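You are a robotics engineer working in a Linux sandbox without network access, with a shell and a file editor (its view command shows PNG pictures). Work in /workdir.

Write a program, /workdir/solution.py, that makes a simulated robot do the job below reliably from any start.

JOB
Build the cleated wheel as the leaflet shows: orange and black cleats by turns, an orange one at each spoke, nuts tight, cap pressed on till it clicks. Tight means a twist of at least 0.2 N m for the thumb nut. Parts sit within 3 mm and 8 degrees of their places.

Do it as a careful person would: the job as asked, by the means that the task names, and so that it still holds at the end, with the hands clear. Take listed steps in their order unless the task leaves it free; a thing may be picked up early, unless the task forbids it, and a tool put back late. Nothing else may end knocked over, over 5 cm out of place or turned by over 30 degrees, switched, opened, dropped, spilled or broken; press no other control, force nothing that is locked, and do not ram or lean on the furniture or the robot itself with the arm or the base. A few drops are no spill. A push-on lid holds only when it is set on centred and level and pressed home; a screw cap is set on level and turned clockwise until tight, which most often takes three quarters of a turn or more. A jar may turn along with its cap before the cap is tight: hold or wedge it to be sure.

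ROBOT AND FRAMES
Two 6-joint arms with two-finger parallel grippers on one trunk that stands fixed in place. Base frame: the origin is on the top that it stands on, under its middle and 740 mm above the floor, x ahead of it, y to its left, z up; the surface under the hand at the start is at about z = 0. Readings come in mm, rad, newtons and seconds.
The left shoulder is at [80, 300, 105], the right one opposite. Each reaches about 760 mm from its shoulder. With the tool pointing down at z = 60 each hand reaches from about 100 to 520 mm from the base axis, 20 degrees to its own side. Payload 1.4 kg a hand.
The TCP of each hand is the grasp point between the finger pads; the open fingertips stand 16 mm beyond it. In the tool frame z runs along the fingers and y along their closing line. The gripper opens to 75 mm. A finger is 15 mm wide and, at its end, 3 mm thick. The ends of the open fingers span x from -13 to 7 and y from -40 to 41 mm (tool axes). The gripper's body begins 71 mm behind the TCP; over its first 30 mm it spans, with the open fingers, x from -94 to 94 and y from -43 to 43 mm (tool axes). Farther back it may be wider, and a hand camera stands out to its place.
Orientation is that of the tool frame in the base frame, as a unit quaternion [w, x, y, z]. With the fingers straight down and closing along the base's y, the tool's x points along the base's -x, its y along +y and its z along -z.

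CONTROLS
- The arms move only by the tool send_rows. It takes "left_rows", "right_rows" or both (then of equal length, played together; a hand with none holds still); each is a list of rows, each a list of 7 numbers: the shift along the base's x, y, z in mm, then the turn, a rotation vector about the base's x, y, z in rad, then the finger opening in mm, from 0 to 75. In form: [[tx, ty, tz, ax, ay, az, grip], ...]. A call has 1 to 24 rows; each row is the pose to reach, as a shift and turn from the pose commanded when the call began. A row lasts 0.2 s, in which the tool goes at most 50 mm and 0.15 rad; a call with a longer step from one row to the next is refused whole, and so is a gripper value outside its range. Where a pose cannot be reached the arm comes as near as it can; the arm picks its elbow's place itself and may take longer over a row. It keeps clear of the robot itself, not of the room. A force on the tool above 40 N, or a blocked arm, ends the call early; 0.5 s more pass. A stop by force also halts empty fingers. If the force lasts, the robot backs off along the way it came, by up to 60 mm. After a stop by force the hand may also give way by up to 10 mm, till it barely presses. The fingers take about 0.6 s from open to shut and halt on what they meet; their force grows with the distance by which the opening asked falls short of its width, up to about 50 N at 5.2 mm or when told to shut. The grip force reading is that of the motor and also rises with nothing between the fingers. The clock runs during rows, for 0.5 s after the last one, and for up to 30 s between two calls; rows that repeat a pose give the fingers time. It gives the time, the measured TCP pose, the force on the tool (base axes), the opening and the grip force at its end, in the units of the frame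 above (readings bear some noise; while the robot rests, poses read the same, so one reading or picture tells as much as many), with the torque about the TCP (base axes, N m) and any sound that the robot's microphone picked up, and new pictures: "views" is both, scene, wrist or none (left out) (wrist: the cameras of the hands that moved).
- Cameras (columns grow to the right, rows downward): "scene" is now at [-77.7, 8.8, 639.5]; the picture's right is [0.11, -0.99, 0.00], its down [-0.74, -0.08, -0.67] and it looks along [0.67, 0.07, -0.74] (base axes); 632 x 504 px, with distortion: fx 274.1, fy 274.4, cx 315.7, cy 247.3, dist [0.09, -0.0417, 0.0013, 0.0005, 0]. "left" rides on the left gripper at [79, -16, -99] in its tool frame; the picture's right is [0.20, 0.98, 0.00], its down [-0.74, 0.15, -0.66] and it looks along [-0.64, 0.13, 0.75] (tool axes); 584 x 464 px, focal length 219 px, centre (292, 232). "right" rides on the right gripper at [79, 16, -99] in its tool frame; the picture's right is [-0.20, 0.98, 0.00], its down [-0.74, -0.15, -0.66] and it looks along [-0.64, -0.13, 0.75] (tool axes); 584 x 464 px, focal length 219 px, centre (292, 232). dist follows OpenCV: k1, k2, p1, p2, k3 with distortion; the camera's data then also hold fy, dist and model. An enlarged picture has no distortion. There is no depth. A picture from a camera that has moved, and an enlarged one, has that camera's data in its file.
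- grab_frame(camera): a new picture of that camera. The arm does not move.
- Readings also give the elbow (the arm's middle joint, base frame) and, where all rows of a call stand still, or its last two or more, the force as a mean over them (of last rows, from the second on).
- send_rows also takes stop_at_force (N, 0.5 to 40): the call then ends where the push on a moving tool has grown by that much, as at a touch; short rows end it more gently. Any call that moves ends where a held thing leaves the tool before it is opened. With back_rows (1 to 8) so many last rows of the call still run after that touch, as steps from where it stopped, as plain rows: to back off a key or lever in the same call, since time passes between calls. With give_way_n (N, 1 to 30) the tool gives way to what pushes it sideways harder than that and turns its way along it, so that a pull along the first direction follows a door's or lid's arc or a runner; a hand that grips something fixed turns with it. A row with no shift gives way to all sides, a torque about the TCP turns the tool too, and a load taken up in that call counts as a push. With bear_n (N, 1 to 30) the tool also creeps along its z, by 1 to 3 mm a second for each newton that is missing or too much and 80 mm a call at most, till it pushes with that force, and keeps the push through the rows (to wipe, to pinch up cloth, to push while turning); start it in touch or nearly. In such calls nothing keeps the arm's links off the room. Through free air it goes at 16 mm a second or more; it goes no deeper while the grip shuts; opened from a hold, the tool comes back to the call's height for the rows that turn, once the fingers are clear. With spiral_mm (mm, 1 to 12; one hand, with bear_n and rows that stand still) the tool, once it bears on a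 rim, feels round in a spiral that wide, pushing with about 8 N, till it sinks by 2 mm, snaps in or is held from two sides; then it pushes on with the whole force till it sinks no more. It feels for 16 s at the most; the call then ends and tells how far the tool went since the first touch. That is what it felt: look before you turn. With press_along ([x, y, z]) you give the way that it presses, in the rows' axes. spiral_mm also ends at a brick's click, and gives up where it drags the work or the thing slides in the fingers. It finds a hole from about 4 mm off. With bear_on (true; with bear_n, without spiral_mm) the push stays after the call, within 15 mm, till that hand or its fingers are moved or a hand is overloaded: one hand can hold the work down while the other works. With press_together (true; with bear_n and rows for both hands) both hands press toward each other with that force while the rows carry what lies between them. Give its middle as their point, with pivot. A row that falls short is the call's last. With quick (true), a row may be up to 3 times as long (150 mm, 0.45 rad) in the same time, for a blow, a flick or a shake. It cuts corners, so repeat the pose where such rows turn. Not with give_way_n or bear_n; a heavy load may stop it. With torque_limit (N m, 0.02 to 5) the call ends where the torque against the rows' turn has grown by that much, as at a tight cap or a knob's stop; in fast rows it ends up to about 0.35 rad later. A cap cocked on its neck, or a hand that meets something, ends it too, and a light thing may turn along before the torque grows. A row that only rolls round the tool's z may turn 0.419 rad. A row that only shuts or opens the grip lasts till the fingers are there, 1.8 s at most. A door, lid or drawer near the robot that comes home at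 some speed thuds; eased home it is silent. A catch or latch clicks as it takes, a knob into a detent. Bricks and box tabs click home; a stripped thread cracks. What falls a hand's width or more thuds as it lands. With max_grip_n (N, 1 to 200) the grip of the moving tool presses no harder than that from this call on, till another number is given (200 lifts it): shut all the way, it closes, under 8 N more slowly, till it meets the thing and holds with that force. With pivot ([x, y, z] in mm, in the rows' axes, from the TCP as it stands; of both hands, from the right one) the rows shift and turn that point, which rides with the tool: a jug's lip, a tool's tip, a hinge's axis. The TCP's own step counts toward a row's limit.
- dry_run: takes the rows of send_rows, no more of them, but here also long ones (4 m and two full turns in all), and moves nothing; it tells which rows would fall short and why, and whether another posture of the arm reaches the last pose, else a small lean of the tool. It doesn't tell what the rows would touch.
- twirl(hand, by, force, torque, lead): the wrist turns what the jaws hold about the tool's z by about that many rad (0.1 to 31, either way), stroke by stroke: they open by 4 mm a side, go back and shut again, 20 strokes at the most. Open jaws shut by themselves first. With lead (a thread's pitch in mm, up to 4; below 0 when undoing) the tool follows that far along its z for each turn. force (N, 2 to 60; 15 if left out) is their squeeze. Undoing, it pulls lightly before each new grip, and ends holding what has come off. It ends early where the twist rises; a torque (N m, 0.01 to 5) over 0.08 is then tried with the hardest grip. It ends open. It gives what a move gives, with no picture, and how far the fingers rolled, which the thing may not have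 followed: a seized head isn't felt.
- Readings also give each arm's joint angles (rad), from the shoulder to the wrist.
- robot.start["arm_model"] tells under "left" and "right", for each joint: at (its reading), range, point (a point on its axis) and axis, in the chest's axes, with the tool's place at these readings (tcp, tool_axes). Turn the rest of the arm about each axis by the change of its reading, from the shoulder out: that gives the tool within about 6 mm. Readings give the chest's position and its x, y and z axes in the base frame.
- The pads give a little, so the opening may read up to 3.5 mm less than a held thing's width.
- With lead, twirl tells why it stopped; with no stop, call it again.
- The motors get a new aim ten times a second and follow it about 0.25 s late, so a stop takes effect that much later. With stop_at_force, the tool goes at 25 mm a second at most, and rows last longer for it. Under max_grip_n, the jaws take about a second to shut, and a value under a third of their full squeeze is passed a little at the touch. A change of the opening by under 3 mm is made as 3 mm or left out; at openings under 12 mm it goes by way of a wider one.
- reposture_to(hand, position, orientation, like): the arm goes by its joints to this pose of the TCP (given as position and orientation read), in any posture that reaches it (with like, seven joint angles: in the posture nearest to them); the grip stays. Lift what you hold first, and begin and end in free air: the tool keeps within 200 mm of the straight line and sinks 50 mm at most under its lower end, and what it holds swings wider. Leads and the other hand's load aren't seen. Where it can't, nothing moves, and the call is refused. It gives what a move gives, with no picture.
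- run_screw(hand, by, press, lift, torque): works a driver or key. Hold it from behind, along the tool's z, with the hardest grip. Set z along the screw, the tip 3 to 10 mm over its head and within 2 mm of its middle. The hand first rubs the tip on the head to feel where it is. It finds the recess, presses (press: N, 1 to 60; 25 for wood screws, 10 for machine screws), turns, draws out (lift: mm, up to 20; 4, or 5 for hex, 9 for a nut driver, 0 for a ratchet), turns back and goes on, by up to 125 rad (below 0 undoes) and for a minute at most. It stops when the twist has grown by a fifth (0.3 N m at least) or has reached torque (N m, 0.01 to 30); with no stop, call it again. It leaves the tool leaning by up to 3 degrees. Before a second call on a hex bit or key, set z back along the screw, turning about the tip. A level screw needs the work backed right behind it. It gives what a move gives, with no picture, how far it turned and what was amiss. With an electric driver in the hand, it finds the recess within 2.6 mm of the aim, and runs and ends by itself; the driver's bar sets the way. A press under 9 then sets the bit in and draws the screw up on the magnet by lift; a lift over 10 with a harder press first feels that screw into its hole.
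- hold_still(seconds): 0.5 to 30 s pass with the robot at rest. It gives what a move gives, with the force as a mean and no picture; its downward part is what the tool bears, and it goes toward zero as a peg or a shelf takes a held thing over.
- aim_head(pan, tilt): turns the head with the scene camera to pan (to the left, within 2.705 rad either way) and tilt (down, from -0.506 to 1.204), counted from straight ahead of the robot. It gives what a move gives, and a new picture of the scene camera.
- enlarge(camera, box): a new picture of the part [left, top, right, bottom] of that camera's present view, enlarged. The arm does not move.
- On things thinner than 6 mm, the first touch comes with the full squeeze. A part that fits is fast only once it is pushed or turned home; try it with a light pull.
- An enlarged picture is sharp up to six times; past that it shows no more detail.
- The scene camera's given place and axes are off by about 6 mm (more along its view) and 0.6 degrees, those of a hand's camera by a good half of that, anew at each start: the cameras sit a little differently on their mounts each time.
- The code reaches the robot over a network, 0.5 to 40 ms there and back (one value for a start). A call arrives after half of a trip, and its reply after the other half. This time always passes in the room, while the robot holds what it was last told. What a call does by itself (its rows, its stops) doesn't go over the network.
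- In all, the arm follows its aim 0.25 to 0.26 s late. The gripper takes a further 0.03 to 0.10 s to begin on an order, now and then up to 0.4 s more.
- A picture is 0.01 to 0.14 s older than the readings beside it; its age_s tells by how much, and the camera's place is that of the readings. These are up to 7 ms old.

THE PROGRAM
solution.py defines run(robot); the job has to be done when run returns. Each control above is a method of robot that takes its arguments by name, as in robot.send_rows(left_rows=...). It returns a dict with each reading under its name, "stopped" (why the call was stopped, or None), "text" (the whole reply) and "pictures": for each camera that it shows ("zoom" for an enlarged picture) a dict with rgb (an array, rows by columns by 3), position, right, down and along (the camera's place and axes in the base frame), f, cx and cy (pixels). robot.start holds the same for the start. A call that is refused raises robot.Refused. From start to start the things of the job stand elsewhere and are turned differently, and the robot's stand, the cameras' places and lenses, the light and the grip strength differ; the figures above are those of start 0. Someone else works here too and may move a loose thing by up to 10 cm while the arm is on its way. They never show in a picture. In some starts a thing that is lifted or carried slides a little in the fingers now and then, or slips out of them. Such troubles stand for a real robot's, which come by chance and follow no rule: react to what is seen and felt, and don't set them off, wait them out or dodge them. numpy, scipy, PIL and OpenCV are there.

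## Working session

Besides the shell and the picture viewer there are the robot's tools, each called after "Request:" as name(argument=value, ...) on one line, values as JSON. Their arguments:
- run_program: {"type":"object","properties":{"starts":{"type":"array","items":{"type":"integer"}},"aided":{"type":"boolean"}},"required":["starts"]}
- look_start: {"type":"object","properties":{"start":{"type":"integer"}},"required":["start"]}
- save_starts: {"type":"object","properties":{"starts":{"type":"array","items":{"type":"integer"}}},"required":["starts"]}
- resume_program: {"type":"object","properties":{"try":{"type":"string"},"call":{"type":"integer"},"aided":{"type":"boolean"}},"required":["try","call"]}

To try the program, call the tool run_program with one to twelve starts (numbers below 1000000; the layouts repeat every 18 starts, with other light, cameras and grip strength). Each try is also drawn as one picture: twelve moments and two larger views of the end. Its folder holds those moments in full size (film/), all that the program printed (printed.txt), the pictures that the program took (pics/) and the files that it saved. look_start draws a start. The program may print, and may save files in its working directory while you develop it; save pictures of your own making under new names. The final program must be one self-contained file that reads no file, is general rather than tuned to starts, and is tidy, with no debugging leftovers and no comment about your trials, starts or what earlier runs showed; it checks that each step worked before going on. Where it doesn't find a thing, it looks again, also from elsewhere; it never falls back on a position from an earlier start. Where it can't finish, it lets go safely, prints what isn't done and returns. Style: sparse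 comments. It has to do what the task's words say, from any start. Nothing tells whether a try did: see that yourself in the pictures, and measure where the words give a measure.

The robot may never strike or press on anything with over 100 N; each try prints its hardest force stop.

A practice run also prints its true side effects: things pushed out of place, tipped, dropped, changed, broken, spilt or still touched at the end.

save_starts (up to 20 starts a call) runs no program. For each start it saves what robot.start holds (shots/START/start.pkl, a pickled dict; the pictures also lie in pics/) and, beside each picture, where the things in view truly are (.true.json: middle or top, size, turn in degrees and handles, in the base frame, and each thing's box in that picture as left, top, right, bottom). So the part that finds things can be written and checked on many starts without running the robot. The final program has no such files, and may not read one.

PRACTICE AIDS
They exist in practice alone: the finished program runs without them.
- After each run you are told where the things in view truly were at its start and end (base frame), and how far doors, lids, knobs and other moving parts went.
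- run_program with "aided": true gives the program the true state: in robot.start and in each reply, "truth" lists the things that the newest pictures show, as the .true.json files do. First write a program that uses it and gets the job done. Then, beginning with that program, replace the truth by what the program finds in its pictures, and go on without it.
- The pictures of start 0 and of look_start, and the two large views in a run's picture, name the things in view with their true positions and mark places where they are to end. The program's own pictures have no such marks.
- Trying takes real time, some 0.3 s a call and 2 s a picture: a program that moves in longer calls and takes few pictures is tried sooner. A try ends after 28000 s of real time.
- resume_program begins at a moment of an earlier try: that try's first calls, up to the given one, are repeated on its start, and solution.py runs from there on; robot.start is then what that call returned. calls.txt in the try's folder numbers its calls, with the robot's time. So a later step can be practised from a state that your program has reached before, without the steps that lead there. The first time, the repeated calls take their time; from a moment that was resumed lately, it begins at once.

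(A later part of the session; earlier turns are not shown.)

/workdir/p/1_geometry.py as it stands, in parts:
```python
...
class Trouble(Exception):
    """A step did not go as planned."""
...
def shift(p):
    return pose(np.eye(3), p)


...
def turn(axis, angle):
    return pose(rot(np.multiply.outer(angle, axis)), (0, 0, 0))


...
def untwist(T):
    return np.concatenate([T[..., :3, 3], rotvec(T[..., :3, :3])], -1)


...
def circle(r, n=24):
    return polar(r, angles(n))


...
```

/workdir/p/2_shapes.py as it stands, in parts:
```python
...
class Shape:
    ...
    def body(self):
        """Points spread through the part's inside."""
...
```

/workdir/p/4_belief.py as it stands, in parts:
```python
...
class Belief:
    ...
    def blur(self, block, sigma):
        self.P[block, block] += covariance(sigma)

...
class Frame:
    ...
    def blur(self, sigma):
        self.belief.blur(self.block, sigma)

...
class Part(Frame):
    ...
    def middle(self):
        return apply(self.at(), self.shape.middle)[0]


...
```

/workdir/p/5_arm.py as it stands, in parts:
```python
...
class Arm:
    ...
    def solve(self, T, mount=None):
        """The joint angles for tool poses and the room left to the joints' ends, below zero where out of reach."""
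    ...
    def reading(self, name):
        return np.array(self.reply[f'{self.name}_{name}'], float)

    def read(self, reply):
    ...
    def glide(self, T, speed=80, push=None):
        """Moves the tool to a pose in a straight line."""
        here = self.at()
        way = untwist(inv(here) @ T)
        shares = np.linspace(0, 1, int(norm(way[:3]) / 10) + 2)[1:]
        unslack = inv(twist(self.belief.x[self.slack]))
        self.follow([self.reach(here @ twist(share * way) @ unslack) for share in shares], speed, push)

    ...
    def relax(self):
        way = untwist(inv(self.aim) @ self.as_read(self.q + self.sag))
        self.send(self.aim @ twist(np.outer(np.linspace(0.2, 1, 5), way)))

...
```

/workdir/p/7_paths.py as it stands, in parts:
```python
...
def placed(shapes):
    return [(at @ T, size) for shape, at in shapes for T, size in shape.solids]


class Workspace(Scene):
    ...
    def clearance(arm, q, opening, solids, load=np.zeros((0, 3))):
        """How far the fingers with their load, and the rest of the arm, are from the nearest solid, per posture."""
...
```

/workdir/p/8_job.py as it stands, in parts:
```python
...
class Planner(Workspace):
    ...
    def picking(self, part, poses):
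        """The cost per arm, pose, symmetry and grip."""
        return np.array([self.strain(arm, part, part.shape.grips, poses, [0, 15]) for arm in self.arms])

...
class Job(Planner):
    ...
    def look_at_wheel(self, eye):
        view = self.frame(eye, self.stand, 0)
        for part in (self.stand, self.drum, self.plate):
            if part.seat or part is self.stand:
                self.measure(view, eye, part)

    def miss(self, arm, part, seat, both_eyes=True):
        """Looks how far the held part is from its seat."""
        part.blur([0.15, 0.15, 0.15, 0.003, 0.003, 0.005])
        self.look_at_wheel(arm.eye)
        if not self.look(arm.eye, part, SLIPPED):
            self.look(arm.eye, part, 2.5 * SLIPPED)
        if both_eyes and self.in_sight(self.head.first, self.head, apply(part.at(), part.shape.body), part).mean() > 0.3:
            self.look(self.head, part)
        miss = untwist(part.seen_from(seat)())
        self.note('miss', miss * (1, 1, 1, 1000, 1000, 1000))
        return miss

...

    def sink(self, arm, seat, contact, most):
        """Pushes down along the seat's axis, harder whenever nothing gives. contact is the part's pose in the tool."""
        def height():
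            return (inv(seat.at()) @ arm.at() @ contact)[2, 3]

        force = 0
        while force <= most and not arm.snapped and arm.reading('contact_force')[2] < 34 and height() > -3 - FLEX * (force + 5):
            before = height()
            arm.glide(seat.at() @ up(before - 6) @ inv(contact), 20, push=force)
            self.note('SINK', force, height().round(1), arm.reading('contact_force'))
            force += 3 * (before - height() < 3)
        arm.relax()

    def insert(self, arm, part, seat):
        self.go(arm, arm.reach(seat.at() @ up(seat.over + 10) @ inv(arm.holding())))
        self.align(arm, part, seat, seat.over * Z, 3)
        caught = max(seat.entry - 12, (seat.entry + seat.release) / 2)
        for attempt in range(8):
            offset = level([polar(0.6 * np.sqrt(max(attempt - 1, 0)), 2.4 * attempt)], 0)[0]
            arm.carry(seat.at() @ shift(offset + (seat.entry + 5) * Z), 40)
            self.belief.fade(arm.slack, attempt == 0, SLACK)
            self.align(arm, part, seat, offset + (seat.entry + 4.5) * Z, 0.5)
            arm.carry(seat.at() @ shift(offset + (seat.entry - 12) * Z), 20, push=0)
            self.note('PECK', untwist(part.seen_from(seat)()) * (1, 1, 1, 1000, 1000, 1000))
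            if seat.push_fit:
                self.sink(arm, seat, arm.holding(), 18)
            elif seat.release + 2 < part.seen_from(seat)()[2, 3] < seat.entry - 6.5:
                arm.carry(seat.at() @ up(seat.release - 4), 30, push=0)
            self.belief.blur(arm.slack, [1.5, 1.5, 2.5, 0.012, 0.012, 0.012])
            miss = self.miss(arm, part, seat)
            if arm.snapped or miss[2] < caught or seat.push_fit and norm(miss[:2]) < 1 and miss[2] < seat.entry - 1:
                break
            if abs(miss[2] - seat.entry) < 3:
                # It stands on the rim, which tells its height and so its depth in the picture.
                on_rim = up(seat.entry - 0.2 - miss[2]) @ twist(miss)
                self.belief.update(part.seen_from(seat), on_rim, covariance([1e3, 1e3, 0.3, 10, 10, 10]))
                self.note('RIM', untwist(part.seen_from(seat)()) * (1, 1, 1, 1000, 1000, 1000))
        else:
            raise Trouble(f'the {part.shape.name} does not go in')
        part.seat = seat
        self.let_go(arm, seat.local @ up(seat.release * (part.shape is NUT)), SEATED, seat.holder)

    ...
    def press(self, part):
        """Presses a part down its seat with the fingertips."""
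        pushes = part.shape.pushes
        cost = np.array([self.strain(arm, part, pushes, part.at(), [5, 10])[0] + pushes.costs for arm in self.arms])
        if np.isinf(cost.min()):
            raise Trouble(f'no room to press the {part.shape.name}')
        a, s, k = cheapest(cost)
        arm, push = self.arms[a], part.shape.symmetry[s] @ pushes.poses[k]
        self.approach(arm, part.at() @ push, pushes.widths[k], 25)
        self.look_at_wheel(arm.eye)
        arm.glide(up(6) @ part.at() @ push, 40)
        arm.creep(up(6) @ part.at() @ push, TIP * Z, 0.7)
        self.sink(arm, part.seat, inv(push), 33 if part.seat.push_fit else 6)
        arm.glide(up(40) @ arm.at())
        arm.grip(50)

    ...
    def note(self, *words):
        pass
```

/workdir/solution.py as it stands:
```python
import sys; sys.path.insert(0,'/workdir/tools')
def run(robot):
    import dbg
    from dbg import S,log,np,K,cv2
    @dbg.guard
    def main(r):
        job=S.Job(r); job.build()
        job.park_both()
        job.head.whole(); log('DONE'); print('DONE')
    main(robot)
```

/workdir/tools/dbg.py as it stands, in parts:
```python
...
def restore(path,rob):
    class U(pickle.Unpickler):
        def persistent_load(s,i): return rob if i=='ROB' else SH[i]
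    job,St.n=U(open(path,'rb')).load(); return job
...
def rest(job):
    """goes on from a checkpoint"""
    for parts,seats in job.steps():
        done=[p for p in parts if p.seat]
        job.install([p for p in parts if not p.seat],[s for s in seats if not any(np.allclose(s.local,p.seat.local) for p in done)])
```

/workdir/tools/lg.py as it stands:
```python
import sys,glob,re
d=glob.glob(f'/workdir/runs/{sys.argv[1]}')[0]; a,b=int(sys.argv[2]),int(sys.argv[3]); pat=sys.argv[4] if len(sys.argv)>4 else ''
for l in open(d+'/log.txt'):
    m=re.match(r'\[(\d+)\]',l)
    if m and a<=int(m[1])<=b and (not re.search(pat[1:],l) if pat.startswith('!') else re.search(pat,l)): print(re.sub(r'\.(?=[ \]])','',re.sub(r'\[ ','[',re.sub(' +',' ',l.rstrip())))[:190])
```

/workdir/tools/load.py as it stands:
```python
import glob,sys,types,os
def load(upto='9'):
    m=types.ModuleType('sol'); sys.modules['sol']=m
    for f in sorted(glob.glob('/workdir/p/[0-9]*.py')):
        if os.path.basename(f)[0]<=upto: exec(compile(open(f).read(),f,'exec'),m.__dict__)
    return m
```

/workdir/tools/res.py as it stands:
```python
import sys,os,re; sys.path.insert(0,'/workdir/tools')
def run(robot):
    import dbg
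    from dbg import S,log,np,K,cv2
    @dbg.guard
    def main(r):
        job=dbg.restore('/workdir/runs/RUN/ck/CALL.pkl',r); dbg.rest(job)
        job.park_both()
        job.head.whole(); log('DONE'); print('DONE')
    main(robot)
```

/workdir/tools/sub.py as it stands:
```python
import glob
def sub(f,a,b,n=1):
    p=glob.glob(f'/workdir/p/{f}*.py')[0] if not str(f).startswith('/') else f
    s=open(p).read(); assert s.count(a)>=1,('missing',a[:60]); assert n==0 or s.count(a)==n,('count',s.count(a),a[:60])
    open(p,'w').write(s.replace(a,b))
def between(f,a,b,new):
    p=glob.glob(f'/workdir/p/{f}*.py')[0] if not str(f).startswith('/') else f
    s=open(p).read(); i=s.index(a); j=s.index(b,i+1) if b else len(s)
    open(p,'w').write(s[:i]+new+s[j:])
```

```bash
cd /workdir && for s in 8 7; do n=$(grep -m1 'PLAN bearing' runs/042_start$s/log.txt | sed -E 's/^\[([0-9]+)\].*/\1/'); python3 tools/lg.py 042_start$s $n 9999 'SINK|miss|PECK|SEATED|PLAN|snap' | cut -c1-70 | tr '\n' ';'; echo; echo; done
```

```text
[940] SEATED [0.02 -0.33 -0.05 0.15 -1.42 0.02];[940] PLAN bearing 1.69 left 2 20.0;[958] miss [-2.76 -1.07 57.45 0.44 -0.91 -2.76];[961] miss [0.15 -1.14 46.12 2.03 4.01 3.02];[965] miss [-1.07 -0.34 37.68 -4.81 8.74 -2.45];[975] miss [1.01 0.71 39.31 -3.3 6.89 -0.53];[985] miss [-0.46 -0.36 37.22 -5.37 10.6 -1.68];[986] PECK [0.41 -0.32 32.43 6.73 -13.55 6.86];[987] SINK 0 31.8 [-1.6 0.7 0.2];[988] SINK 3 29.9 [-1.2 1.2 4.8];[989] SINK 6 27.6 [-1.1 1.5 6.2];[990] SINK 9 26.8 [-0.7 1.7 11.7];[991] SINK 12 24.4 [-0.2 0.2 16.1];[992] SINK 15 19.1 [-0.6 0.8 14.7];[993] SINK 15 12.0 [-0.6 1 14.7];[994] SINK 15 9.2 [-0.6 1.2 14.7];[995] SINK 18 -0.8 [0.6 0.1 15.8];[996] SINK 18 -1.9 [-1.6 1 20.2];[1000] miss [0.66 0.41 1.74 9.12 -17.13 4.84];[1005] SEATED [0.47 0.61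 0.66 -0.46 0.08 -0.01];[1005] PLAN cap 1.77 left 2 20.0;[1020] miss [0.37 0.29 31.97 7.05 -10.31 -3.09];[1023] miss [1.24 -0.11 18.44 3.31 -4.32 1.99];[1027] miss [-0.65 -0.52 13.38 -0.02 0.06 0.81];[1030] miss [-0.35 -0.08 12.8 1.94 1.39 1.06];[1031] PECK [0.46 0.14 1.14 4.15 -7.69 2.66];[1032] SINK 0 0.6 [1.1 1.2 4.2];[1033] SINK 3 -0.3 [0.2 1.3 6.9];[1034] SINK 6 -1.1 [0.5 0.1 9.9];[1035] SINK 9 -1.8 [-0.2 0.9 13.2];[1036] SINK 12 -2.5 [-0.6 1.1 15.6];[1037] send_rows ['heard: snap'] None;[1037] SINK 15 -3.8 [-0.8 1.3 18 ];[1041] miss [0.14 0.57 -0.53 15.48 -11.94 2.59];[1046] SEATED [-0.15 -0.09 -0.08 0.99 -0.34 -0.01];

[928] SEATED [0.18 -0.07 -0.01 1.19 -1.25 0.07];[928] PLAN bearing 1.75 left 2 20.0;[946] miss [-0.99 0.19 51.21 -9.02 12.04 5.99];[950] miss [-1.88 0.4 43.92 -7.24 17.69 -1.82];[954] miss [-0.52 -1.11 37.41 -10 9.21 -1.67];[959] miss [0.17 -0.53 41.69 -8.89 5.84 -2.6 ];[960] PECK [0.64 0.32 32.51 8.71 -15.17 -2.64];[961] SINK 0 32.3 [-0.3 -0.3 0.9];[962] SINK 3 30.2 [-1 1.4 3 ];[963] SINK 6 27.6 [-0.6 0.1 7.7];[964] SINK 9 25.6 [-1.6 0.3 9.4];[965] SINK 12 21.9 [-2 1 12];[966] SINK 12 16.9 [0.5 -0.4 13.9];[967] SINK 12 12.5 [0.4 -0.9 12.2];[968] SINK 12 8.5 [-0.3 1.2 14.3];[969] SINK 12 8.6 [0.2 -0.2 14.1];[970] SINK 15 7.7 [-0.4 2.7 16.7];[971] SINK 18 -2.9 [-0.4 -0.2 15.5];[972] SINK 18 -2.7 [-1.3 0 18.7];[976] miss [0.67 0.81 0.12 10.03 -19.38 1.19];[981] SEATED [0 0.42 0.2 0 0.11 -0.01];[981] PLAN cap 1.43 right 0 0.0;[1004] miss [-0.44 -0.83 30.07 -4.44 4.35 0.45];[1007] miss [0.11 -1.05 20.71 1.29 3.12 1.71];[1011] miss [0.56 0.25 13.57 1.57 -2.34 -2.52];[1012] PECK [-0.51 -0.28 1.47 11.74 10.47 7.77];[1013] SINK 0 0.8 [-0.1 0.8 5.5];[1014] SINK 3 0.4 [-0.2 -1.6 9.1];[1015] SINK 6 -0.1 [-0.2 -1.5 13.1];[1016] SINK 9 -0.4 [0.7 -1.5 14.8];[1017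] SINK 12 -1.0 [0.4 -0.8 18.5];[1018] send_rows ['heard: snap'] None;[1018] SINK 15 -2.1 [-0.4 -0.7 18.5];[1022] miss [-0.31 -0.15 0.18 13.66 12.63 -0.43];[1027] SEATED [-0.22 0.06 -0 0.59 -0.67 0.02];
```

```bash
cd /workdir && cat > tools/push.py <<'E'
import sys,re,glob
for d in sorted(glob.glob('/workdir/runs/'+sys.argv[1]+'*')):
    L=open(d+'/log.txt').read().split('\n'); on=False; out=[]
    for l in L:
        if 'PLAN bearing' in l: on=True
        if 'PLAN cap' in l: break
        if not on: continue
        v=[float(x) for x in re.findall(r'-?\d+\.?\d*',l.split(']',1)[-1])]
        if 'SINK' in l: out.append(f'{v[1]:.0f}@{v[4]:.0f}')
        elif 'SEATED' in l: out.append(f'\n  {l.split()[0]}SEATED{v[:3]} ')
        elif 'PECK' in l: out.append(f'PECK{v[:3]}')
    print(d[-7:],' '.join(out))
E
python3 tools/push.py 042 | cut -c1-220
```

```text
start10 PECK[-0.09, -0.25, 32.93] 32@1 30@4 29@9 27@10 25@13 23@19 18@19 14@19 11@19 
  [968]SEATED[0.22, 0.22, 15.37]  16@1 16@5 15@6 15@12 15@16 14@17 12@18 8@23 6@23 5@26 4@30 4@34 
  [993]SEATED[-0.24, 0.11, 10.18]  12@4 12@5 11@8 11@11 10@13 10@17 10@21 8@24 5@25 5@29 4@32 4@34 
  [1019]SEATED[-0.25, -0.03, 10.33]  12@3 12@4 11@7 11@10 10@12 10@18 10@20 8@22 5@26 5@27 4@31 4@33 4@37 
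  [1047]SEATED[-0.25, -0.11, 10.38]  12@1 11@4 11@10 11@10 10@14 10@17 9@19 2@19 -0@22 -4@25 -5@25 -6@31 -6@34 -6@36 
  [1074]SEATED[-0.3, -0.15, 0.29] 
_start2 
_start4 PECK[0.51, -0.01, 33.53] 33@1 33@3 30@6 28@8 28@13 26@15 21@17 18@17 9@17 8@18 
  [1089]SEATED[0.2, -0.23, 11.03]  11@2 11@6 10@7 10@10 10@15 9@17 9@20 8@22 4@25 4@26 3@28 3@34 
  [1121]SEATED[0.21, -0.28, 10.83]  13@0 11@3 10@7 10@10 10@15 9@18 9@19 7@22 4@26 3@29 3@33 3@34 
  [1146]SEATED[0.21, -0.28, 10.72]  12@-0 11@2 10@8 10@10 9@15 9@17 8@20 7@22 4@26 3@28 3@34 
  [1169]SEATED[0.2, -0.29, 10.67]  12@1 11@6 10@10 10@12 9@14 9@17 8@20 6@23 4@26 3@29 3@32 2@34 
  [1193]SEATED[0.18, -0.38, 10.77]  11@2 11@4 10@8 10@11 9@15 9@18 8@20 7@23 4@25 3@30 3@31 3@35 
  [1216]SEATED[0.25, -0.27, 10.55]  11@1 11@4 10@8 10@14 9@14 9@17 8@19 7@22 4@23 4@26 3@28 3@31 2@35 
  [1247]SEATED[0.29, -0.22, 10.44]  11@2 11@3 10@8 10@11 10@15 9@18 9@19 7@22 4@26 3@29 3@32 2@36 
  [1269]SEATED[0.32, -0.19, 10.36]  11@2 11@7 10@8 10@12 10@12 9@16 9@18 7@23 4@25 4@26 3@29 3@32 3@33 2@38 
  [1295]SEATED[0.33, -0.17, 10.33]  11@2 11@6 10@9 10@10 9@15 9@18 9@20 8@25 7@25 4@27 3@32 3@34 
  [1318]SEATED[0.32, -0.15, 10.32]  11@6 11@4 10@6 10@10 9@16 8@15 2@15 -1@19 -1@24 -3@26 -5@27 -7@32 -7@33 -8@39 
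  [1342]SEATED[0.32, -0.15, -0.04] 
_start5 PECK[0.36, 0.66, 30.9] 31@5 30@8 28@12 26@12 22@15 18@15 14@15 11@15 9@18 8@19 -1@18 -2@22 
  [939]SEATED[0.13, 0.12, 0.09] 
_start7 PECK[0.64, 0.32, 32.51] 32@1 30@3 28@8 26@9 22@12 17@14 12@12 8@14 9@14 8@17 -3@16 -3@19 
  [981]SEATED[0.0, 0.42, 0.2] 
_start8 PECK[0.41, -0.32, 32.43] 32@0 30@5 28@6 27@12 24@16 19@15 12@15 9@15 -1@16 -2@20 
  [1005]SEATED[0.47, 0.61, 0.66] 
```

```bash
cd /workdir && cat > tmp/t5.py <<'E'
import sys,pickle,glob; sys.path.insert(0,'tools')
from load import load
S=load(); import numpy as np
np.set_printoptions(precision=2,suppress=True,linewidth=200)
for d in sorted(glob.glob('runs/'+sys.argv[1]+'*')):
    M=pickle.load(open(d+'/m.pkl','rb')); by={}
    for m in M:
        if m['sup']>0.4 and not m['held']: by.setdefault(m['n'],{})[m['name']]=m
    cks=sorted(int(f.split('/')[-1][:-4]) for f in glob.glob(d+'/ck/*'))[-7:]
    print(d,cks); G={}
    for n,v in by.items():
        if 'stand' in v and 'clamp plate' in v:
            x=S.untwist(np.linalg.inv(v['stand']['T'])@v['clamp plate']['T'])
            G.setdefault((int(np.searchsorted(cks,n)),v['stand']['eye']),[]).append(x[[0,1,2,5]]*[1,1,1,48])
    print('  ',*[f"{k[0]}{k[1][0]}{np.median(g,0)}" for k,g in G.items()])
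E
python3 tmp/t5.py 042; for s in 4 5 7 8 10; do n=$(grep -m1 'PLAN clamp' runs/042_start$s/log.txt | sed -E 's/^\[([0-9]+)\].*/\1/'); python3 tools/lg.py 042_start$s $n 9999 SEATED | head -1; done 2>/dev/null
```

```text
runs/042_start10 [574, 628, 726, 827, 918, 1074, 1138]
   1l[ 0.    0.21 80.03  0.03] 2r[-0.27 -0.36 79.9  -0.13] 3r[-0.31 -0.42 79.93 -0.16] 4r[-0.33 -0.3  79.84 -0.18]
runs/042_start2 [342, 380, 425, 462, 499, 538, 582]
   6l[ 0.15 -0.13 79.82  0.01]
runs/042_start4 [671, 721, 817, 909, 1010, 1342, 1404]
   1l[ 0.06  0.06 79.96  0.01] 2r[ 0.57 -0.33 79.96  0.08] 3r[ 0.46 -0.45 80.03  0.11] 4r[ 0.61 -0.31 79.96  0.12] 5l[ 0.55 -0.4  80.01  0.14] 5r[ 0.66 -0.36 79.84  0.09]
runs/042_start5 [548, 613, 711, 805, 892, 939, 978]
   1r[-0.38  0.14 80.02  0.02] 2r[ 0.26 -0.04 79.87  0.14] 3r[ 0.12 -0.13 79.99  0.12] 4r[ 0.15  0.03 79.87  0.08] 5r[-0.57  0.94 79.86  0.12]
runs/042_start7 [599, 639, 737, 841, 928, 981, 1027]
   1l[-0.18  0.01 79.92  0.02] 2r[ 0.01  0.61 80.04 -0.16] 3r[ 0.06  0.61 79.87 -0.16] 4r[ 0.07  0.83 80.19 -0.16]
runs/042_start8 [619, 654, 742, 838, 940, 1005, 1046]
   1l[-0.33 -0.43 79.85  0.  ] 2r[ 0.63  0.36 79.98  0.12] 3r[ 0.71  0.29 80.06  0.1 ] 4r[ 0.62  0.22 79.93  0.12]
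[671] SEATED [-0.58 -0 0.13 -0.63 -0.16 -4.66]
[548] SEATED [-0.57 0.12 0.35 0.54 -0.85 -2.64]
[599] SEATED [-0.5 0.11 0.06 -0.1 -1.47 3.28]
[619] SEATED [-0.82 0.49 0.16 -1.29 -1.7 -0.31]
[574] SEATED [-0.94 0.28 0.18 -0.4 -1.97 -0.55]
```

```bash
cd /workdir && python3 - <<'E'
import sys; sys.path.insert(0,'tools')
from sub import *
between(8,"    def sink(","    def insert(",'''    def sink(self, arm, seat, contact, most):
        """Pushes down a seat, harder whenever nothing gives, then bearing to each side. contact is the part's pose in the tool."""
        def height():
            return (inv(seat.at()) @ arm.at() @ contact)[2, 3]

        force, sides = 0, [(0, 0), *circle(2.5, 8)[:8 * seat.push_fit], (0, 0)]
        while sides and not arm.snapped and height() > -3 - FLEX * (force + 5):
            before = height()
            arm.glide(seat.at() @ shift((*sides[0], before - 6)) @ inv(contact), 20, push=force)
            self.note('SINK', force, height().round(1), arm.reading('contact_force'), len(sides))
            if before - height() < 3:
                if max(arm.reading('contact_force')[2], force - 3) < most:
                    force += 3
                else:
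                    sides.pop(0)
        arm.relax()

''')
sub(8,"33 if part.seat.push_fit else 6","27 if part.seat.push_fit else 7")
sub(8,"""                self.look_at_wheel(arm.eye)
                if sum(""","""                self.look_at_wheel(arm.eye)
                part.blur(RAISED / 5)
                if sum(""")
E
cat > tools/mkres.sh <<'E'
#!/bin/bash
sed "s/RUN/$1/; s/CALL/$2/" /workdir/tools/res.py > /workdir/solution.py
E
chmod +x tools/mkres.sh; tools/mkres.sh 042_start4 1010
```

```text
(no output)
```

Request:
resume_program(try="042_start4", call=1010)

```text
start 4: the program ran to its end; ended at 1394 s after 278 calls; force stops 0; side effects: none; picture: runs/043_start4/film.png
truly, at the start (base frame, mm): wheel drum middle [221.0, 220.0, 23.0], turned -67.0 degrees; tall cleat middle [275.0, -174.0, 27.0], turned -90.0 degrees; low cleat middle [276.0, -274.0, 27.0], turned -90.0 degrees; tall cleat middle [275.0, -224.0, 27.0], turned -90.0 degrees; low cleat middle [276.0, -324.0, 27.0], turned -90.0 degrees; tall cleat middle [325.0, -174.0, 27.0], turned -90.0 degrees; low cleat middle [326.0, -274.0, 27.0], turned -90.0 degrees; tall cleat middle [325.0, -224.0, 27.0], turned -90.0 degrees; low cleat middle [326.0, -324.0, 27.0], turned -90.0 degrees; tall cleat middle [375.0, -174.0, 27.0], turned -90.0 degrees; low cleat middle [376.0, -274.0, 27.0], turned -90.0 degrees; tall cleat middle [375.0, -224.0, 27.0], turned -90.0 degrees; low cleat middle [376.0, -324.0, 27.0], turned -90.0 degrees; clamp plate middle [389.0, 468.0, 8.0], turned -85.0 degrees; flanged bearing middle [261.0, 370.0, 11.0], turned -98.0 degrees; thumb nut middle [302.0, -457.0, 13.0], turned -59.0 degrees
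truly, at the end (base frame, mm): wheel drum middle [275.0, -75.0, 58.0], turned 150.0 degrees; tall cleat middle [197.0, -75.0, 58.0], turned 180.0 degrees; low cleat middle [210.0, -113.0, 58.0], turned -150.0 degrees; tall cleat middle [236.0, -143.0, 58.0], turned -118.0 degrees; low cleat middle [275.0, -1.0, 58.0], turned 89.0 degrees; tall cleat middle [353.0, -75.0, 58.0], turned 1.0 degrees; low cleat middle [275.0, -151.0, 58.0], turned -91.0 degrees; tall cleat middle [236.0, -8.0, 58.0], turned 120.0 degrees; low cleat middle [340.0, -38.0, 58.0], turned 31.0 degrees; tall cleat middle [314.0, -143.0, 58.0], turned -62.0 degrees; low cleat middle [210.0, -38.0, 58.0], turned 150.0 degrees; tall cleat middle [314.0, -8.0, 58.0], turned 59.0 degrees; low cleat middle [340.0, -113.0, 58.0], turned -30.0 degrees; clamp plate middle [275.0, -75.0, 89.0], turned 150.0 degrees; flanged bearing middle [275.0, -75.0, 96.0], turned 113.0 degrees; thumb nut middle [299.0, -33.0, 98.0], turned -62.0 degrees
DONE
```

```bash
cd /workdir; python3 tools/lg.py '043*' 0 9999 'SINK|SEATED|miss|TROUB' | cut -c1-70 | tr '\n' ';'
```

```text
[1028] miss [-1.27 1.31 57.89 2.59 0.5 4.92];[1034] miss [-2.22 -1.01 45.58 -11.73 19.38 -9.94];[1038] miss [-0.8 -0.51 38 -3.56 10.1 -1.63];[1048] miss [0.95 0.35 43.37 -6.74 17.34 -0.93];[1051] miss [-0.05 -0.26 40.46 -10.08 21.15 -0.44];[1053] SINK 0 32.9 [-0.2 0.9 0.3] 10;[1054] SINK 3 30.3 [-0.2 2.3 4.1] 10;[1055] SINK 6 30.0 [-0.7 1.2 5.8] 10;[1056] SINK 9 28.0 [-0.3 0.6 11.7] 10;[1057] SINK 12 25.6 [-0.5 0.6 14.1] 10;[1058] SINK 15 20.8 [0.5 0.3 17 ] 10;[1059] SINK 15 15.8 [-0.2 0.1 14.2] 10;[1060] SINK 15 12.0 [-1.8 1.2 14.2] 10;[1061] SINK 15 8.9 [0.2 2.4 16 ] 10;[1062] SINK 15 8.5 [-1.4 1.9 16.5] 10;[1063] SINK 18 8.0 [-1.1 2.4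 21 ] 10;[1064] SINK 18 8.2 [-0.7 2.1 18.8] 9;[1065] SINK 18 7.8 [-1.4 2 22 ] 8;[1066] SINK 18 7.8 [-1.7 1.6 20.9] 7;[1067] SINK 18 7.4 [-0.7 -0.1 21.7] 6;[1068] SINK 18 7.8 [-1.1 1.6 18.6] 5;[1069] SINK 18 7.6 [-0.2 0.7 21.4] 4;[1070] SINK 18 7.9 [-0.6 2.3 19 ] 3;[1071] SINK 18 8.0 [0.9 1.9 19.9] 2;[1072] SINK 18 7.5 [0.2 1.5 20.8] 1;[1075] miss [0.99 0.1 10.81 7.89 -17.6 1.56];[1080] SEATED [0.32 -0.04 10.47 0.26 0.75 -0 ];[1092] SINK 0 10.8 [-0.3 -1.1 2.2] 10;[1093] SINK 0 11.0 [1.3 0.7 5.6] 10;[1094] SINK 3 10.3 [0.3 -1.2 7.5] 10;[1095] SINK 6 9.8 [-0.1 -0.4 11.2] 10;[1096] SINK 9 9.6 [0.1 -0.8 12.7] 10;[1097] SINK 12 9.1 [0.7 -1.1 16.4] 10;[1098] SINK 15 9.0 [0.1 0.8 20.6] 10;[1099] SINK 18 7.4 [0.4 0.4 22.7] 10;[1100] SINK 21 4.3 [-0.3 0 25.5] 10;[1101] SINK 21 3.6 [0.3 -0.6 27.2] 10;[1102] SINK 21 5.3 [0.3 0.9 25.5] 9;[1103] SINK 24 3.3 [-1 -0.1 28.2] 9;[1104] SINK 24 3.1 [0.8 -2.3 29.4] 8;[1105] SINK 24 3.0 [-1.3 -2.2 26.4] 7;[1106] SINK 27 2.6 [-1.5 -0.4 33.2] 7;[1107] SINK 27 2.6 [0.2 -3.3 33.5] 6;[1108] SINK 27 2.7 [0.7 -1.7 32.8] 5;[1109] SINK 27 2.8 [0.5 -3.5 33.7] 4;[1110] SINK 27 3.2 [0.8 -1.8 30.5] 3;[1111] SINK 27 2.6 [-1.1 -0.7 30.2] 2;[1112] SINK 27 2.6 [-0.8 -1.5 31.2] 1;[1118] SEATED [0.29 -0.13 10.15 1.29 1.15 0.03];[1128] SINK 0 11.3 [0.5 -0.7 0.7] 10;[1129] SINK 0 10.9 [-0.3 -0.7 4.7] 10;[1130] SINK 3 10.3 [0.3 -0.3 8.1] 10;[1131] SINK 6 9.7 [0.4 -1.8 11.4] 10;[1132] SINK 9 9.4 [-1.1 -1.4 13.6] 10;[1133] SINK 12 9.2 [-0.2 -0.5 17.2] 10;[1134] SINK 15 8.7 [0 -1 20.3] 10;[1135] SINK 18 6.9 [-1 -0.8 22.8] 10;[1136] SINK 21 3.7 [-0.1 -1.5 24 ] 10;[1137] SINK 21 3.6 [0.5 -1.6 26.4] 10;[1138] SINK 24 3.0 [0.7 -2.2 27.7] 10;[1139] SINK 24 3.4 [0.5 -0.6 29.3] 9;[1140] SINK 24 3.3 [-0.5 -0.9 28.3] 8;[1141] SINK 24 2.9 [-0.9 -1.7 29.2] 7;[1142] SINK 24 2.8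 [-0.8 -3.6 29.4] 6;[1143] SINK 24 2.9 [-0.6 -3.5 29.9] 5;[1144] SINK 24 3.0 [1.4 -3.7 32.8] 4;[1145] SINK 24 3.1 [1 -2.8 29.4] 3;[1146] SINK 24 2.9 [0.7 -1 29 ] 2;[1147] SINK 24 2.7 [-1.1 -1.4 28.6] 1;[1153] SEATED [0.26 -0.17 10.21 2.37 1.4 0.07];[1162] SINK 0 11.6 [0.9 0.7 2.9] 10;[1163] SINK 0 11.0 [-0.1 -2.6 5.9] 10;[1164] SINK 3 10.5 [0.2 -1.7 8.4] 10;[1165] SINK 6 9.9 [-0.4 -1.6 9 ] 10;[1166] SINK 9 9.5 [0.1 -1.3 12.8] 10;[1167] SINK 12 9.0 [0.5 -0.3 18 ] 10;[1168] SINK 15 8.5 [0.5 -0.8 20.8] 10;[1169] SINK 18 6.8 [1.5 -1.3 24.2] 10;[1170] SINK 21 3.5 [-0.4 -0.7 24.7] 10;[1171] SINK 21 3.5 [0.6 -1.1 26.2] 10;[1172] SINK 24 3.2 [0.5 -1 30 ] 10;[1173] SINK 24 3.0 [0.7 -1.1 30.8] 9;[1174] SINK 24 3.0 [-0.8 -0.5 29.9] 8;[1175] SINK 24 2.9 [-1.1 -1.4 29.2] 7;[1176] SINK 24 2.8 [0 -3.2 28.8] 6;[1177] SINK 24 2.9 [1.1 -2.3 31.1] 5;[1178] SINK 24 3.1 [0.8 -3.4 30.2] 4;[1179] SINK 24 3.5 [2.1 -1.3 27.5] 3;[1180] SINK 24 3.2 [0.5 -1.6 30.5] 2;[1181] SINK 24 3.0 [-0.6 -2.1 29.5] 1;[1187] SEATED [0.23 -0.24 10.23 3.33 1.42 0.11];[1199] SINK 0 11.2 [-0.2 -1.5 4.3] 10;[1200] SINK 0 11.1 [0 -0.5 3.1] 10;[1201] SINK 3 10.0 [-1 -1 6.6] 10;[1202] SINK 6 9.7 [-1.4 -0.8 8.9] 10;[1203] SINK 9 9.4 [1 -1.2 14.8] 10;[1204] SINK 12 8.0 [0.4 -0.7 15.8] 10;[1205] SINK 15 7.6 [1.1 -0.7 19.8] 10;[1206] SINK 18 5.4 [0.4 0.3 21.2] 10;[1207] SINK 21 2.3 [-0.1 -0.4 24.2] 10;[1208] SINK 21 1.8 [-0.3 -0.7 25.6] 10;[1209] SINK 24 -6.2 [0.5 0.3 26 ] 10;[1210] SINK 24 -6.5 [0.3 0.3 26.9] 10;[1211] SINK 27 -7.2 [1.3 -0.3 31.6] 10;[1212] SINK 27 -7.2 [0.9 -1.4 33.1] 9;[1213] SINK 27 -7.4 [-0.1 -0.6 33 ] 8;[1214] SINK 27 -7.4 [-0.8 -1.5 32.7] 7;[1215] SINK 27 -7.3 [-0.3 -3.4 31.1] 6;[1216] SINK 27 -7.3 [1.7 -2.8 34.8] 5;[1217] SINK 27 -6.9 [2.6 -1.7 31.4] 4;[1218] SINK 27 -7.1 [0.8 -2.2 32.2] 3;[1219] SINK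 27 -7.3 [0.2 -0.2 31.8] 2;[1220] SINK 27 -7.2 [0.5 -0.5 33.8] 1;[1223] TROUBLE the bearing does not go home;[1228] SEATED [0.25 -0.24 0.62 3.38 1.93 0.12];[1245] miss [0.75 -0.45 34.86 10.35 -9.59 -1.12];[1248] miss [0.38 -0.49 20.85 3.51 -1.71 -4.49];[1252] miss [0.16 -0.96 12.68 1.32 0.17 2.51];[1262] miss [0.82 0.88 12.18 6.05 2.39 -1.74];[1268] miss [0.71 0.47 10.97 3.57 7.27 -3.29];[1270] SINK 0 -0.3 [0.1 0.2 3.4] 10;[1271] SINK 3 -0.9 [-0.4 2.1 7.1] 10;[1272] SINK 6 -1.3 [-0.1 0.3 9.7] 10;[1273] SINK 9 -1.8 [0.1 0.2 13.8] 10;[1274] SINK 12 -2.3 [-0.2 0.9 15.7] 10;[1275] SINK 15 -3.6 [-0.8 1.7 16.6] 10;[1278] miss [1.49 1.06 -1.22 15.37 -15.15 -13.79];[1283] SEATED [-0.06 -0.24 0.21 0.75 -0.69 -0.02];
```

```bash
cd /workdir && cat > solution.py <<'E'
import sys,os,re; sys.path.insert(0,'/workdir/tools')
def run(robot):
    import dbg
    from dbg import S,log,np,K,cv2
    class End(Exception): pass
    def sink(self, arm, seat, contact, most):
        height=lambda:(S.inv(seat.at()) @ arm.at() @ contact)[2, 3]
        def step(force,side=(0,0),yaw=0):
            b=height(); arm.glide(seat.at() @ S.shift((*side, b - 6)) @ S.turn(S.Z,yaw) @ S.inv(contact), 20, push=force)
            out.append(f'{height():.0f}@{arm.reading("contact_force").round().astype(int)}'.replace(' ',',')); return b-height()
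        out=[]; force=0
        while force<=18: force+=3*(step(force)<3)
        print('plain',*out[-3:]); out=[]
        for yaw in (.15,-.15,.3,-.3,0):
            if height()>3: step(18,yaw=yaw)
        print('twist',*out); out=[]
        for side in S.circle(7,6):
            if height()>3: step(18,side)
        print('side',*out)
        raise End
    S.Job.sink=sink
    @dbg.guard
    def main(r):
        job=dbg.restore('/workdir/runs/042_start4/ck/1010.pkl',r)
        try: dbg.rest(job)
        except End: pass
    main(robot)
E
```

```text
(no output)
```

Request:
resume_program(try="042_start4", call=1010)

```text
start 4: the program ran to its end; ended at 1167 s after 64 calls; force stops 0; side effects: sand plate is still touched; sand bearing is still touched; picture: runs/044_start4/film.png
truly, at the start (base frame, mm): wheel drum middle [221.0, 220.0, 23.0], turned -67.0 degrees; tall cleat middle [275.0, -174.0, 27.0], turned -90.0 degrees; low cleat middle [276.0, -274.0, 27.0], turned -90.0 degrees; tall cleat middle [275.0, -224.0, 27.0], turned -90.0 degrees; low cleat middle [276.0, -324.0, 27.0], turned -90.0 degrees; tall cleat middle [325.0, -174.0, 27.0], turned -90.0 degrees; low cleat middle [326.0, -274.0, 27.0], turned -90.0 degrees; tall cleat middle [325.0, -224.0, 27.0], turned -90.0 degrees; low cleat middle [326.0, -324.0, 27.0], turned -90.0 degrees; tall cleat middle [375.0, -174.0, 27.0], turned -90.0 degrees; low cleat middle [376.0, -274.0, 27.0], turned -90.0 degrees; tall cleat middle [375.0, -224.0, 27.0], turned -90.0 degrees; low cleat middle [376.0, -324.0, 27.0], turned -90.0 degrees; clamp plate middle [389.0, 468.0, 8.0], turned -85.0 degrees; flanged bearing middle [261.0, 370.0, 11.0], turned -98.0 degrees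; thumb nut middle [302.0, -457.0, 13.0], turned -59.0 degrees
truly, at the end (base frame, mm): wheel drum middle [275.0, -75.0, 58.0], turned 150.0 degrees; tall cleat middle [197.0, -75.0, 58.0], turned 180.0 degrees; low cleat middle [209.0, -113.0, 58.0], turned -150.0 degrees; tall cleat middle [236.0, -143.0, 58.0], turned -118.0 degrees; low cleat middle [275.0, -151.0, 58.0], turned -91.0 degrees; tall cleat middle [236.0, -8.0, 58.0], turned 121.0 degrees; tall cleat middle [314.0, -143.0, 58.0], turned -62.0 degrees; low cleat middle [210.0, -38.0, 58.0], turned 150.0 degrees; tall cleat middle [314.0, -8.0, 58.0], turned 59.0 degrees; low cleat middle [340.0, -113.0, 58.0], turned -30.0 degrees; clamp plate middle [275.0, -76.0, 89.0], turned 150.0 degrees; flanged bearing middle [275.0, -75.0, 102.0], turned 130.0 degrees; thumb nut middle [299.0, -33.0, 98.0], turned -62.0 degrees; thumb nut middle [227.0, -75.0, 98.0], turned -152.0 degrees; thumb nut middle [299.0, -117.0, 98.0], turned -35.0 degrees; hub cap middle [415.0, 196.0, 8.0], turned -104.0 degrees
plain 9@[-1,,0,17] 9@[-1,,0,19] 8@[-1,,0,20]
twist 8@[,1,,1,20] 6@[-1,,1,18] 1@[,0,,0,17]
side
```

```bash
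cd /workdir && python3 - <<'E'
import sys; sys.path.insert(0,'tools')
from sub import *
between(8,"    def sink(","    def insert(",'''    def sink(self, arm, seat, contact, most):
        """Pushes a part down its seat, harder whenever nothing gives, then twisting it to and fro.

        contact is the part's pose in the tool.
        """
        def height():
            return (inv(seat.at()) @ arm.at() @ contact)[2, 3]

        force, twists = 0, [0] + [0.2, -0.2, 0.3, -0.3, 0.3, -0.3, 0] * seat.push_fit
        while twists and not arm.snapped and height() > -3 - FLEX * (force + 5):
            before = height()
            goal = seat.at() @ up(before - 6) @ turn(Z, twists[0]) @ inv(contact)
            if not twists[0] or arm.solve(goal)[1] > 0.02:
                arm.glide(goal, 20, push=force)
            self.note('SINK', force, height().round(1), arm.reading('contact_force'), len(twists))
            if before - height() < 3:
                if max(arm.reading('contact_force')[2], force - 3) < most:
                    force += 3
                else:
                    twists.pop(0)
        arm.relax()

''')
between(8,"        for _ in range(4):\n            if self.height(part) < 2","        raise Trouble(f'the {part.shape.name} does not go home')",'''        for presses in range(4):
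            if presses:
                self.press(part)
            fast = {CAP: any(arm.snapped for arm in self.arms), BEARING: presses}.get(part.shape, True)
            if self.height(part) < 2 and fast:
                return
''')
E
python3 tools/lg.py 042_start2 582 700 'PLAN|move|TROUB' | cut -c1-75 | tr '\n' ';'; grep dry_run runs/042_start2/log.txt | cut -c1-260 | sed -n '1p;20p'
cat > tmp/t6.py <<'E'
import sys,os; sys.path.insert(0,'/workdir/tools'); os.chdir('/workdir/tmp')
import dbg
from dbg import S,np
job=dbg.restore('/workdir/runs/042_start2/ck/582.pkl',None)
nut=min(job.nuts,key=lambda n:n.middle()[0]); print(nut.middle())
c=job.picking(nut,nut.at())[:,0]
for a in (0,1):
  arm=job.arms[a]
  for i in np.argsort(c[a].ravel())[[0,1,2,3,5,8,12,18,25,35,50]]:
    s,k=np.unravel_index(i,c[a].shape); T=nut.at()@S.NUT.symmetry[s]@S.NUT.grips.poses[k]; q,room=arm.solve(T)
    if np.isfinite(c[a,s,k]): print(a,s,k,c[a,s,k].round(2),q.round(2),np.round(job.clearance(arm,q[None],40,S.placed(job.body()))).ravel())
E
python3 tmp/t6.py
```

```text
[582] PLAN thumb nut 1.27 right 0 0.0;[584] move left 1 [254 358 298] err [-1.9 0.7 0.9] [2 -10 4 -2 12 10] F [0.;[586] move right 1 [161 -314 80] err [0.9 -0.1 1.7] [-1 -8 -4 2 -2 2] F [0.;[590] TROUBLE the right arm stopped: out of reach;[592] move right 5 [158 -313 138] err [0.2 0.4 0.6] [1 -4 -1 1 -1 3] F [1.4;[592] PLAN thumb nut 1.47 right 0 0.0;[597] move right 3 [161 -314 80] err [-1.1 0.5 -2.6] [2 6 9 -5 -2 1] F [0.1;[600] TROUBLE the right arm stopped: out of reach;[602] move right 5 [160 -315 125] err [-0.3 -0.4 -0.7] [-3 7 1 1 -0 -3] F [;[602] PLAN thumb nut 1.77 right 0 0.0;[609] move right 3 [161 -314 80] err [-0.7 0.8 -1.4] [2 4 5 -2 -1 1] F [0.6;[612] TROUBLE the right arm stopped: out of reach;[614] move right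 6 [162 -314 121] err [0.8 0.7 0.1] [5 6 -2 1 -2 7] F [-0.6;[614] PLAN thumb nut 2.07 right 0 0.0;[620] move right 3 [161 -314 80] err [-0.6 0.5 -1.8] [6 2 7 -6 2 11] F [0.2;[623] TROUBLE the right arm stopped: out of reach;[625] move right 6 [160 -314 125] err [0.5 -0.6 -0.6] [-5 2 2 -2 -0 -7] F [;[625] PLAN thumb nut 2.46 right 0 0.0;[628] move right 3 [161 -314 80] err [0.1 -0.9 -0.3] [-2 -5 3 -4 3 -2] F [0;[631] TROUBLE the right arm stopped: out of reach;[633] move right 5 [163 -315 119] err [0 0.3 1.1] [2 -1 -4 4 0 2] F [-0.3 0;[633] PLAN thumb nut 2.69 right 1 10.0;[651] TROUBLE no clear way for the right arm;[653] move right 5 [163 -314 170] err [0.7 -1.7 1.2] [-10 -9 -1 -7 -2 -7] F;[653] PLAN thumb nut 2.71 right 1 10.0;[678] TROUBLE no clear way for the right arm;[678] PLAN thumb nut 2.72 right 0 0.0;[696] TROUBLE no clear way for the right arm;[696] PLAN thumb nut 3.22 right 1 10.0;[593] dry_run ["right hand would fall short: row 24 (row 24: the arm would meet the robot's body; short by 4.0 mm and 0.0 rad; no clear posture reaches the last pose from here; it does with the tool turned by [-0.192, 0.175, 0.017] rad about the base axes)"] N
[644] dry_run ["right hand would fall short: row 24 (row 24: the arm would meet the robot's body; short by 16.0 mm and 0.052 rad; no clear posture reaches the last pose from here; it does with the tool turned by [-0.14, 0.209, 0.052] rad about the base axes)"]
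[ 160.92 -313.94   12.5 ]
0 17 5 3.34 [ 1.32  1.    0.87  0.59  1.28 -0.3 ] [17. 19.]
0 17 6 3.45 [ 1.32  0.94  1.    0.46  1.26 -0.29] [18. 20.]
0 17 7 3.91 [ 1.31  0.9   1.12  0.34  1.25 -0.28] [19. 21.]
0 18 5 4.01 [ 1.36  0.95  0.96  0.5   1.48 -0.07] [13. 15.]
0 18 7 4.77 [ 1.36  0.86  1.2   0.26  1.47 -0.06] [13. 16.]
1 19 0 0.52 [-0.47 -0.51  2.59  1.08  1.58  0.77] [26. 25.]
1 3 0 0.8 [ 0.11 -0.51  2.59  1.08  1.57 -0.75] [27. 23.]
1 4 0 1.2 [ 0.17 -0.55  2.61  1.11  1.57 -0.95] [21. 24.]
1 18 0 1.26 [-0.52 -0.56  2.61  1.11  1.58  0.97] [20. 24.]
1 19 1 1.7 [-0.27 -0.67  2.63  1.09  1.72  0.95] [19. 20.]
1 17 1 2.12 [-0.29 -0.67  2.63  1.18  1.75  1.46] [17. 18.]
1 5 2 2.43 [-0.35 -0.63  2.62  1.23  1.23 -1.75] [17. 19.]
1 18 2 2.97 [ 0.01 -0.69  2.64  1.18  1.92  1.5 ] [14. 15.]
1 3 2 3.57 [-0.34 -0.76  2.66  1.13  1.25 -1.18] [13. 11.]
1 5 13 4.41 [ 0.8   0.21  2.48  1.15  1.96 -0.45] [32. 13.]
1 16 13 5.41 [-1.35  0.11  2.59  1.11  1.13  0.52] [ 7. 12.]
```

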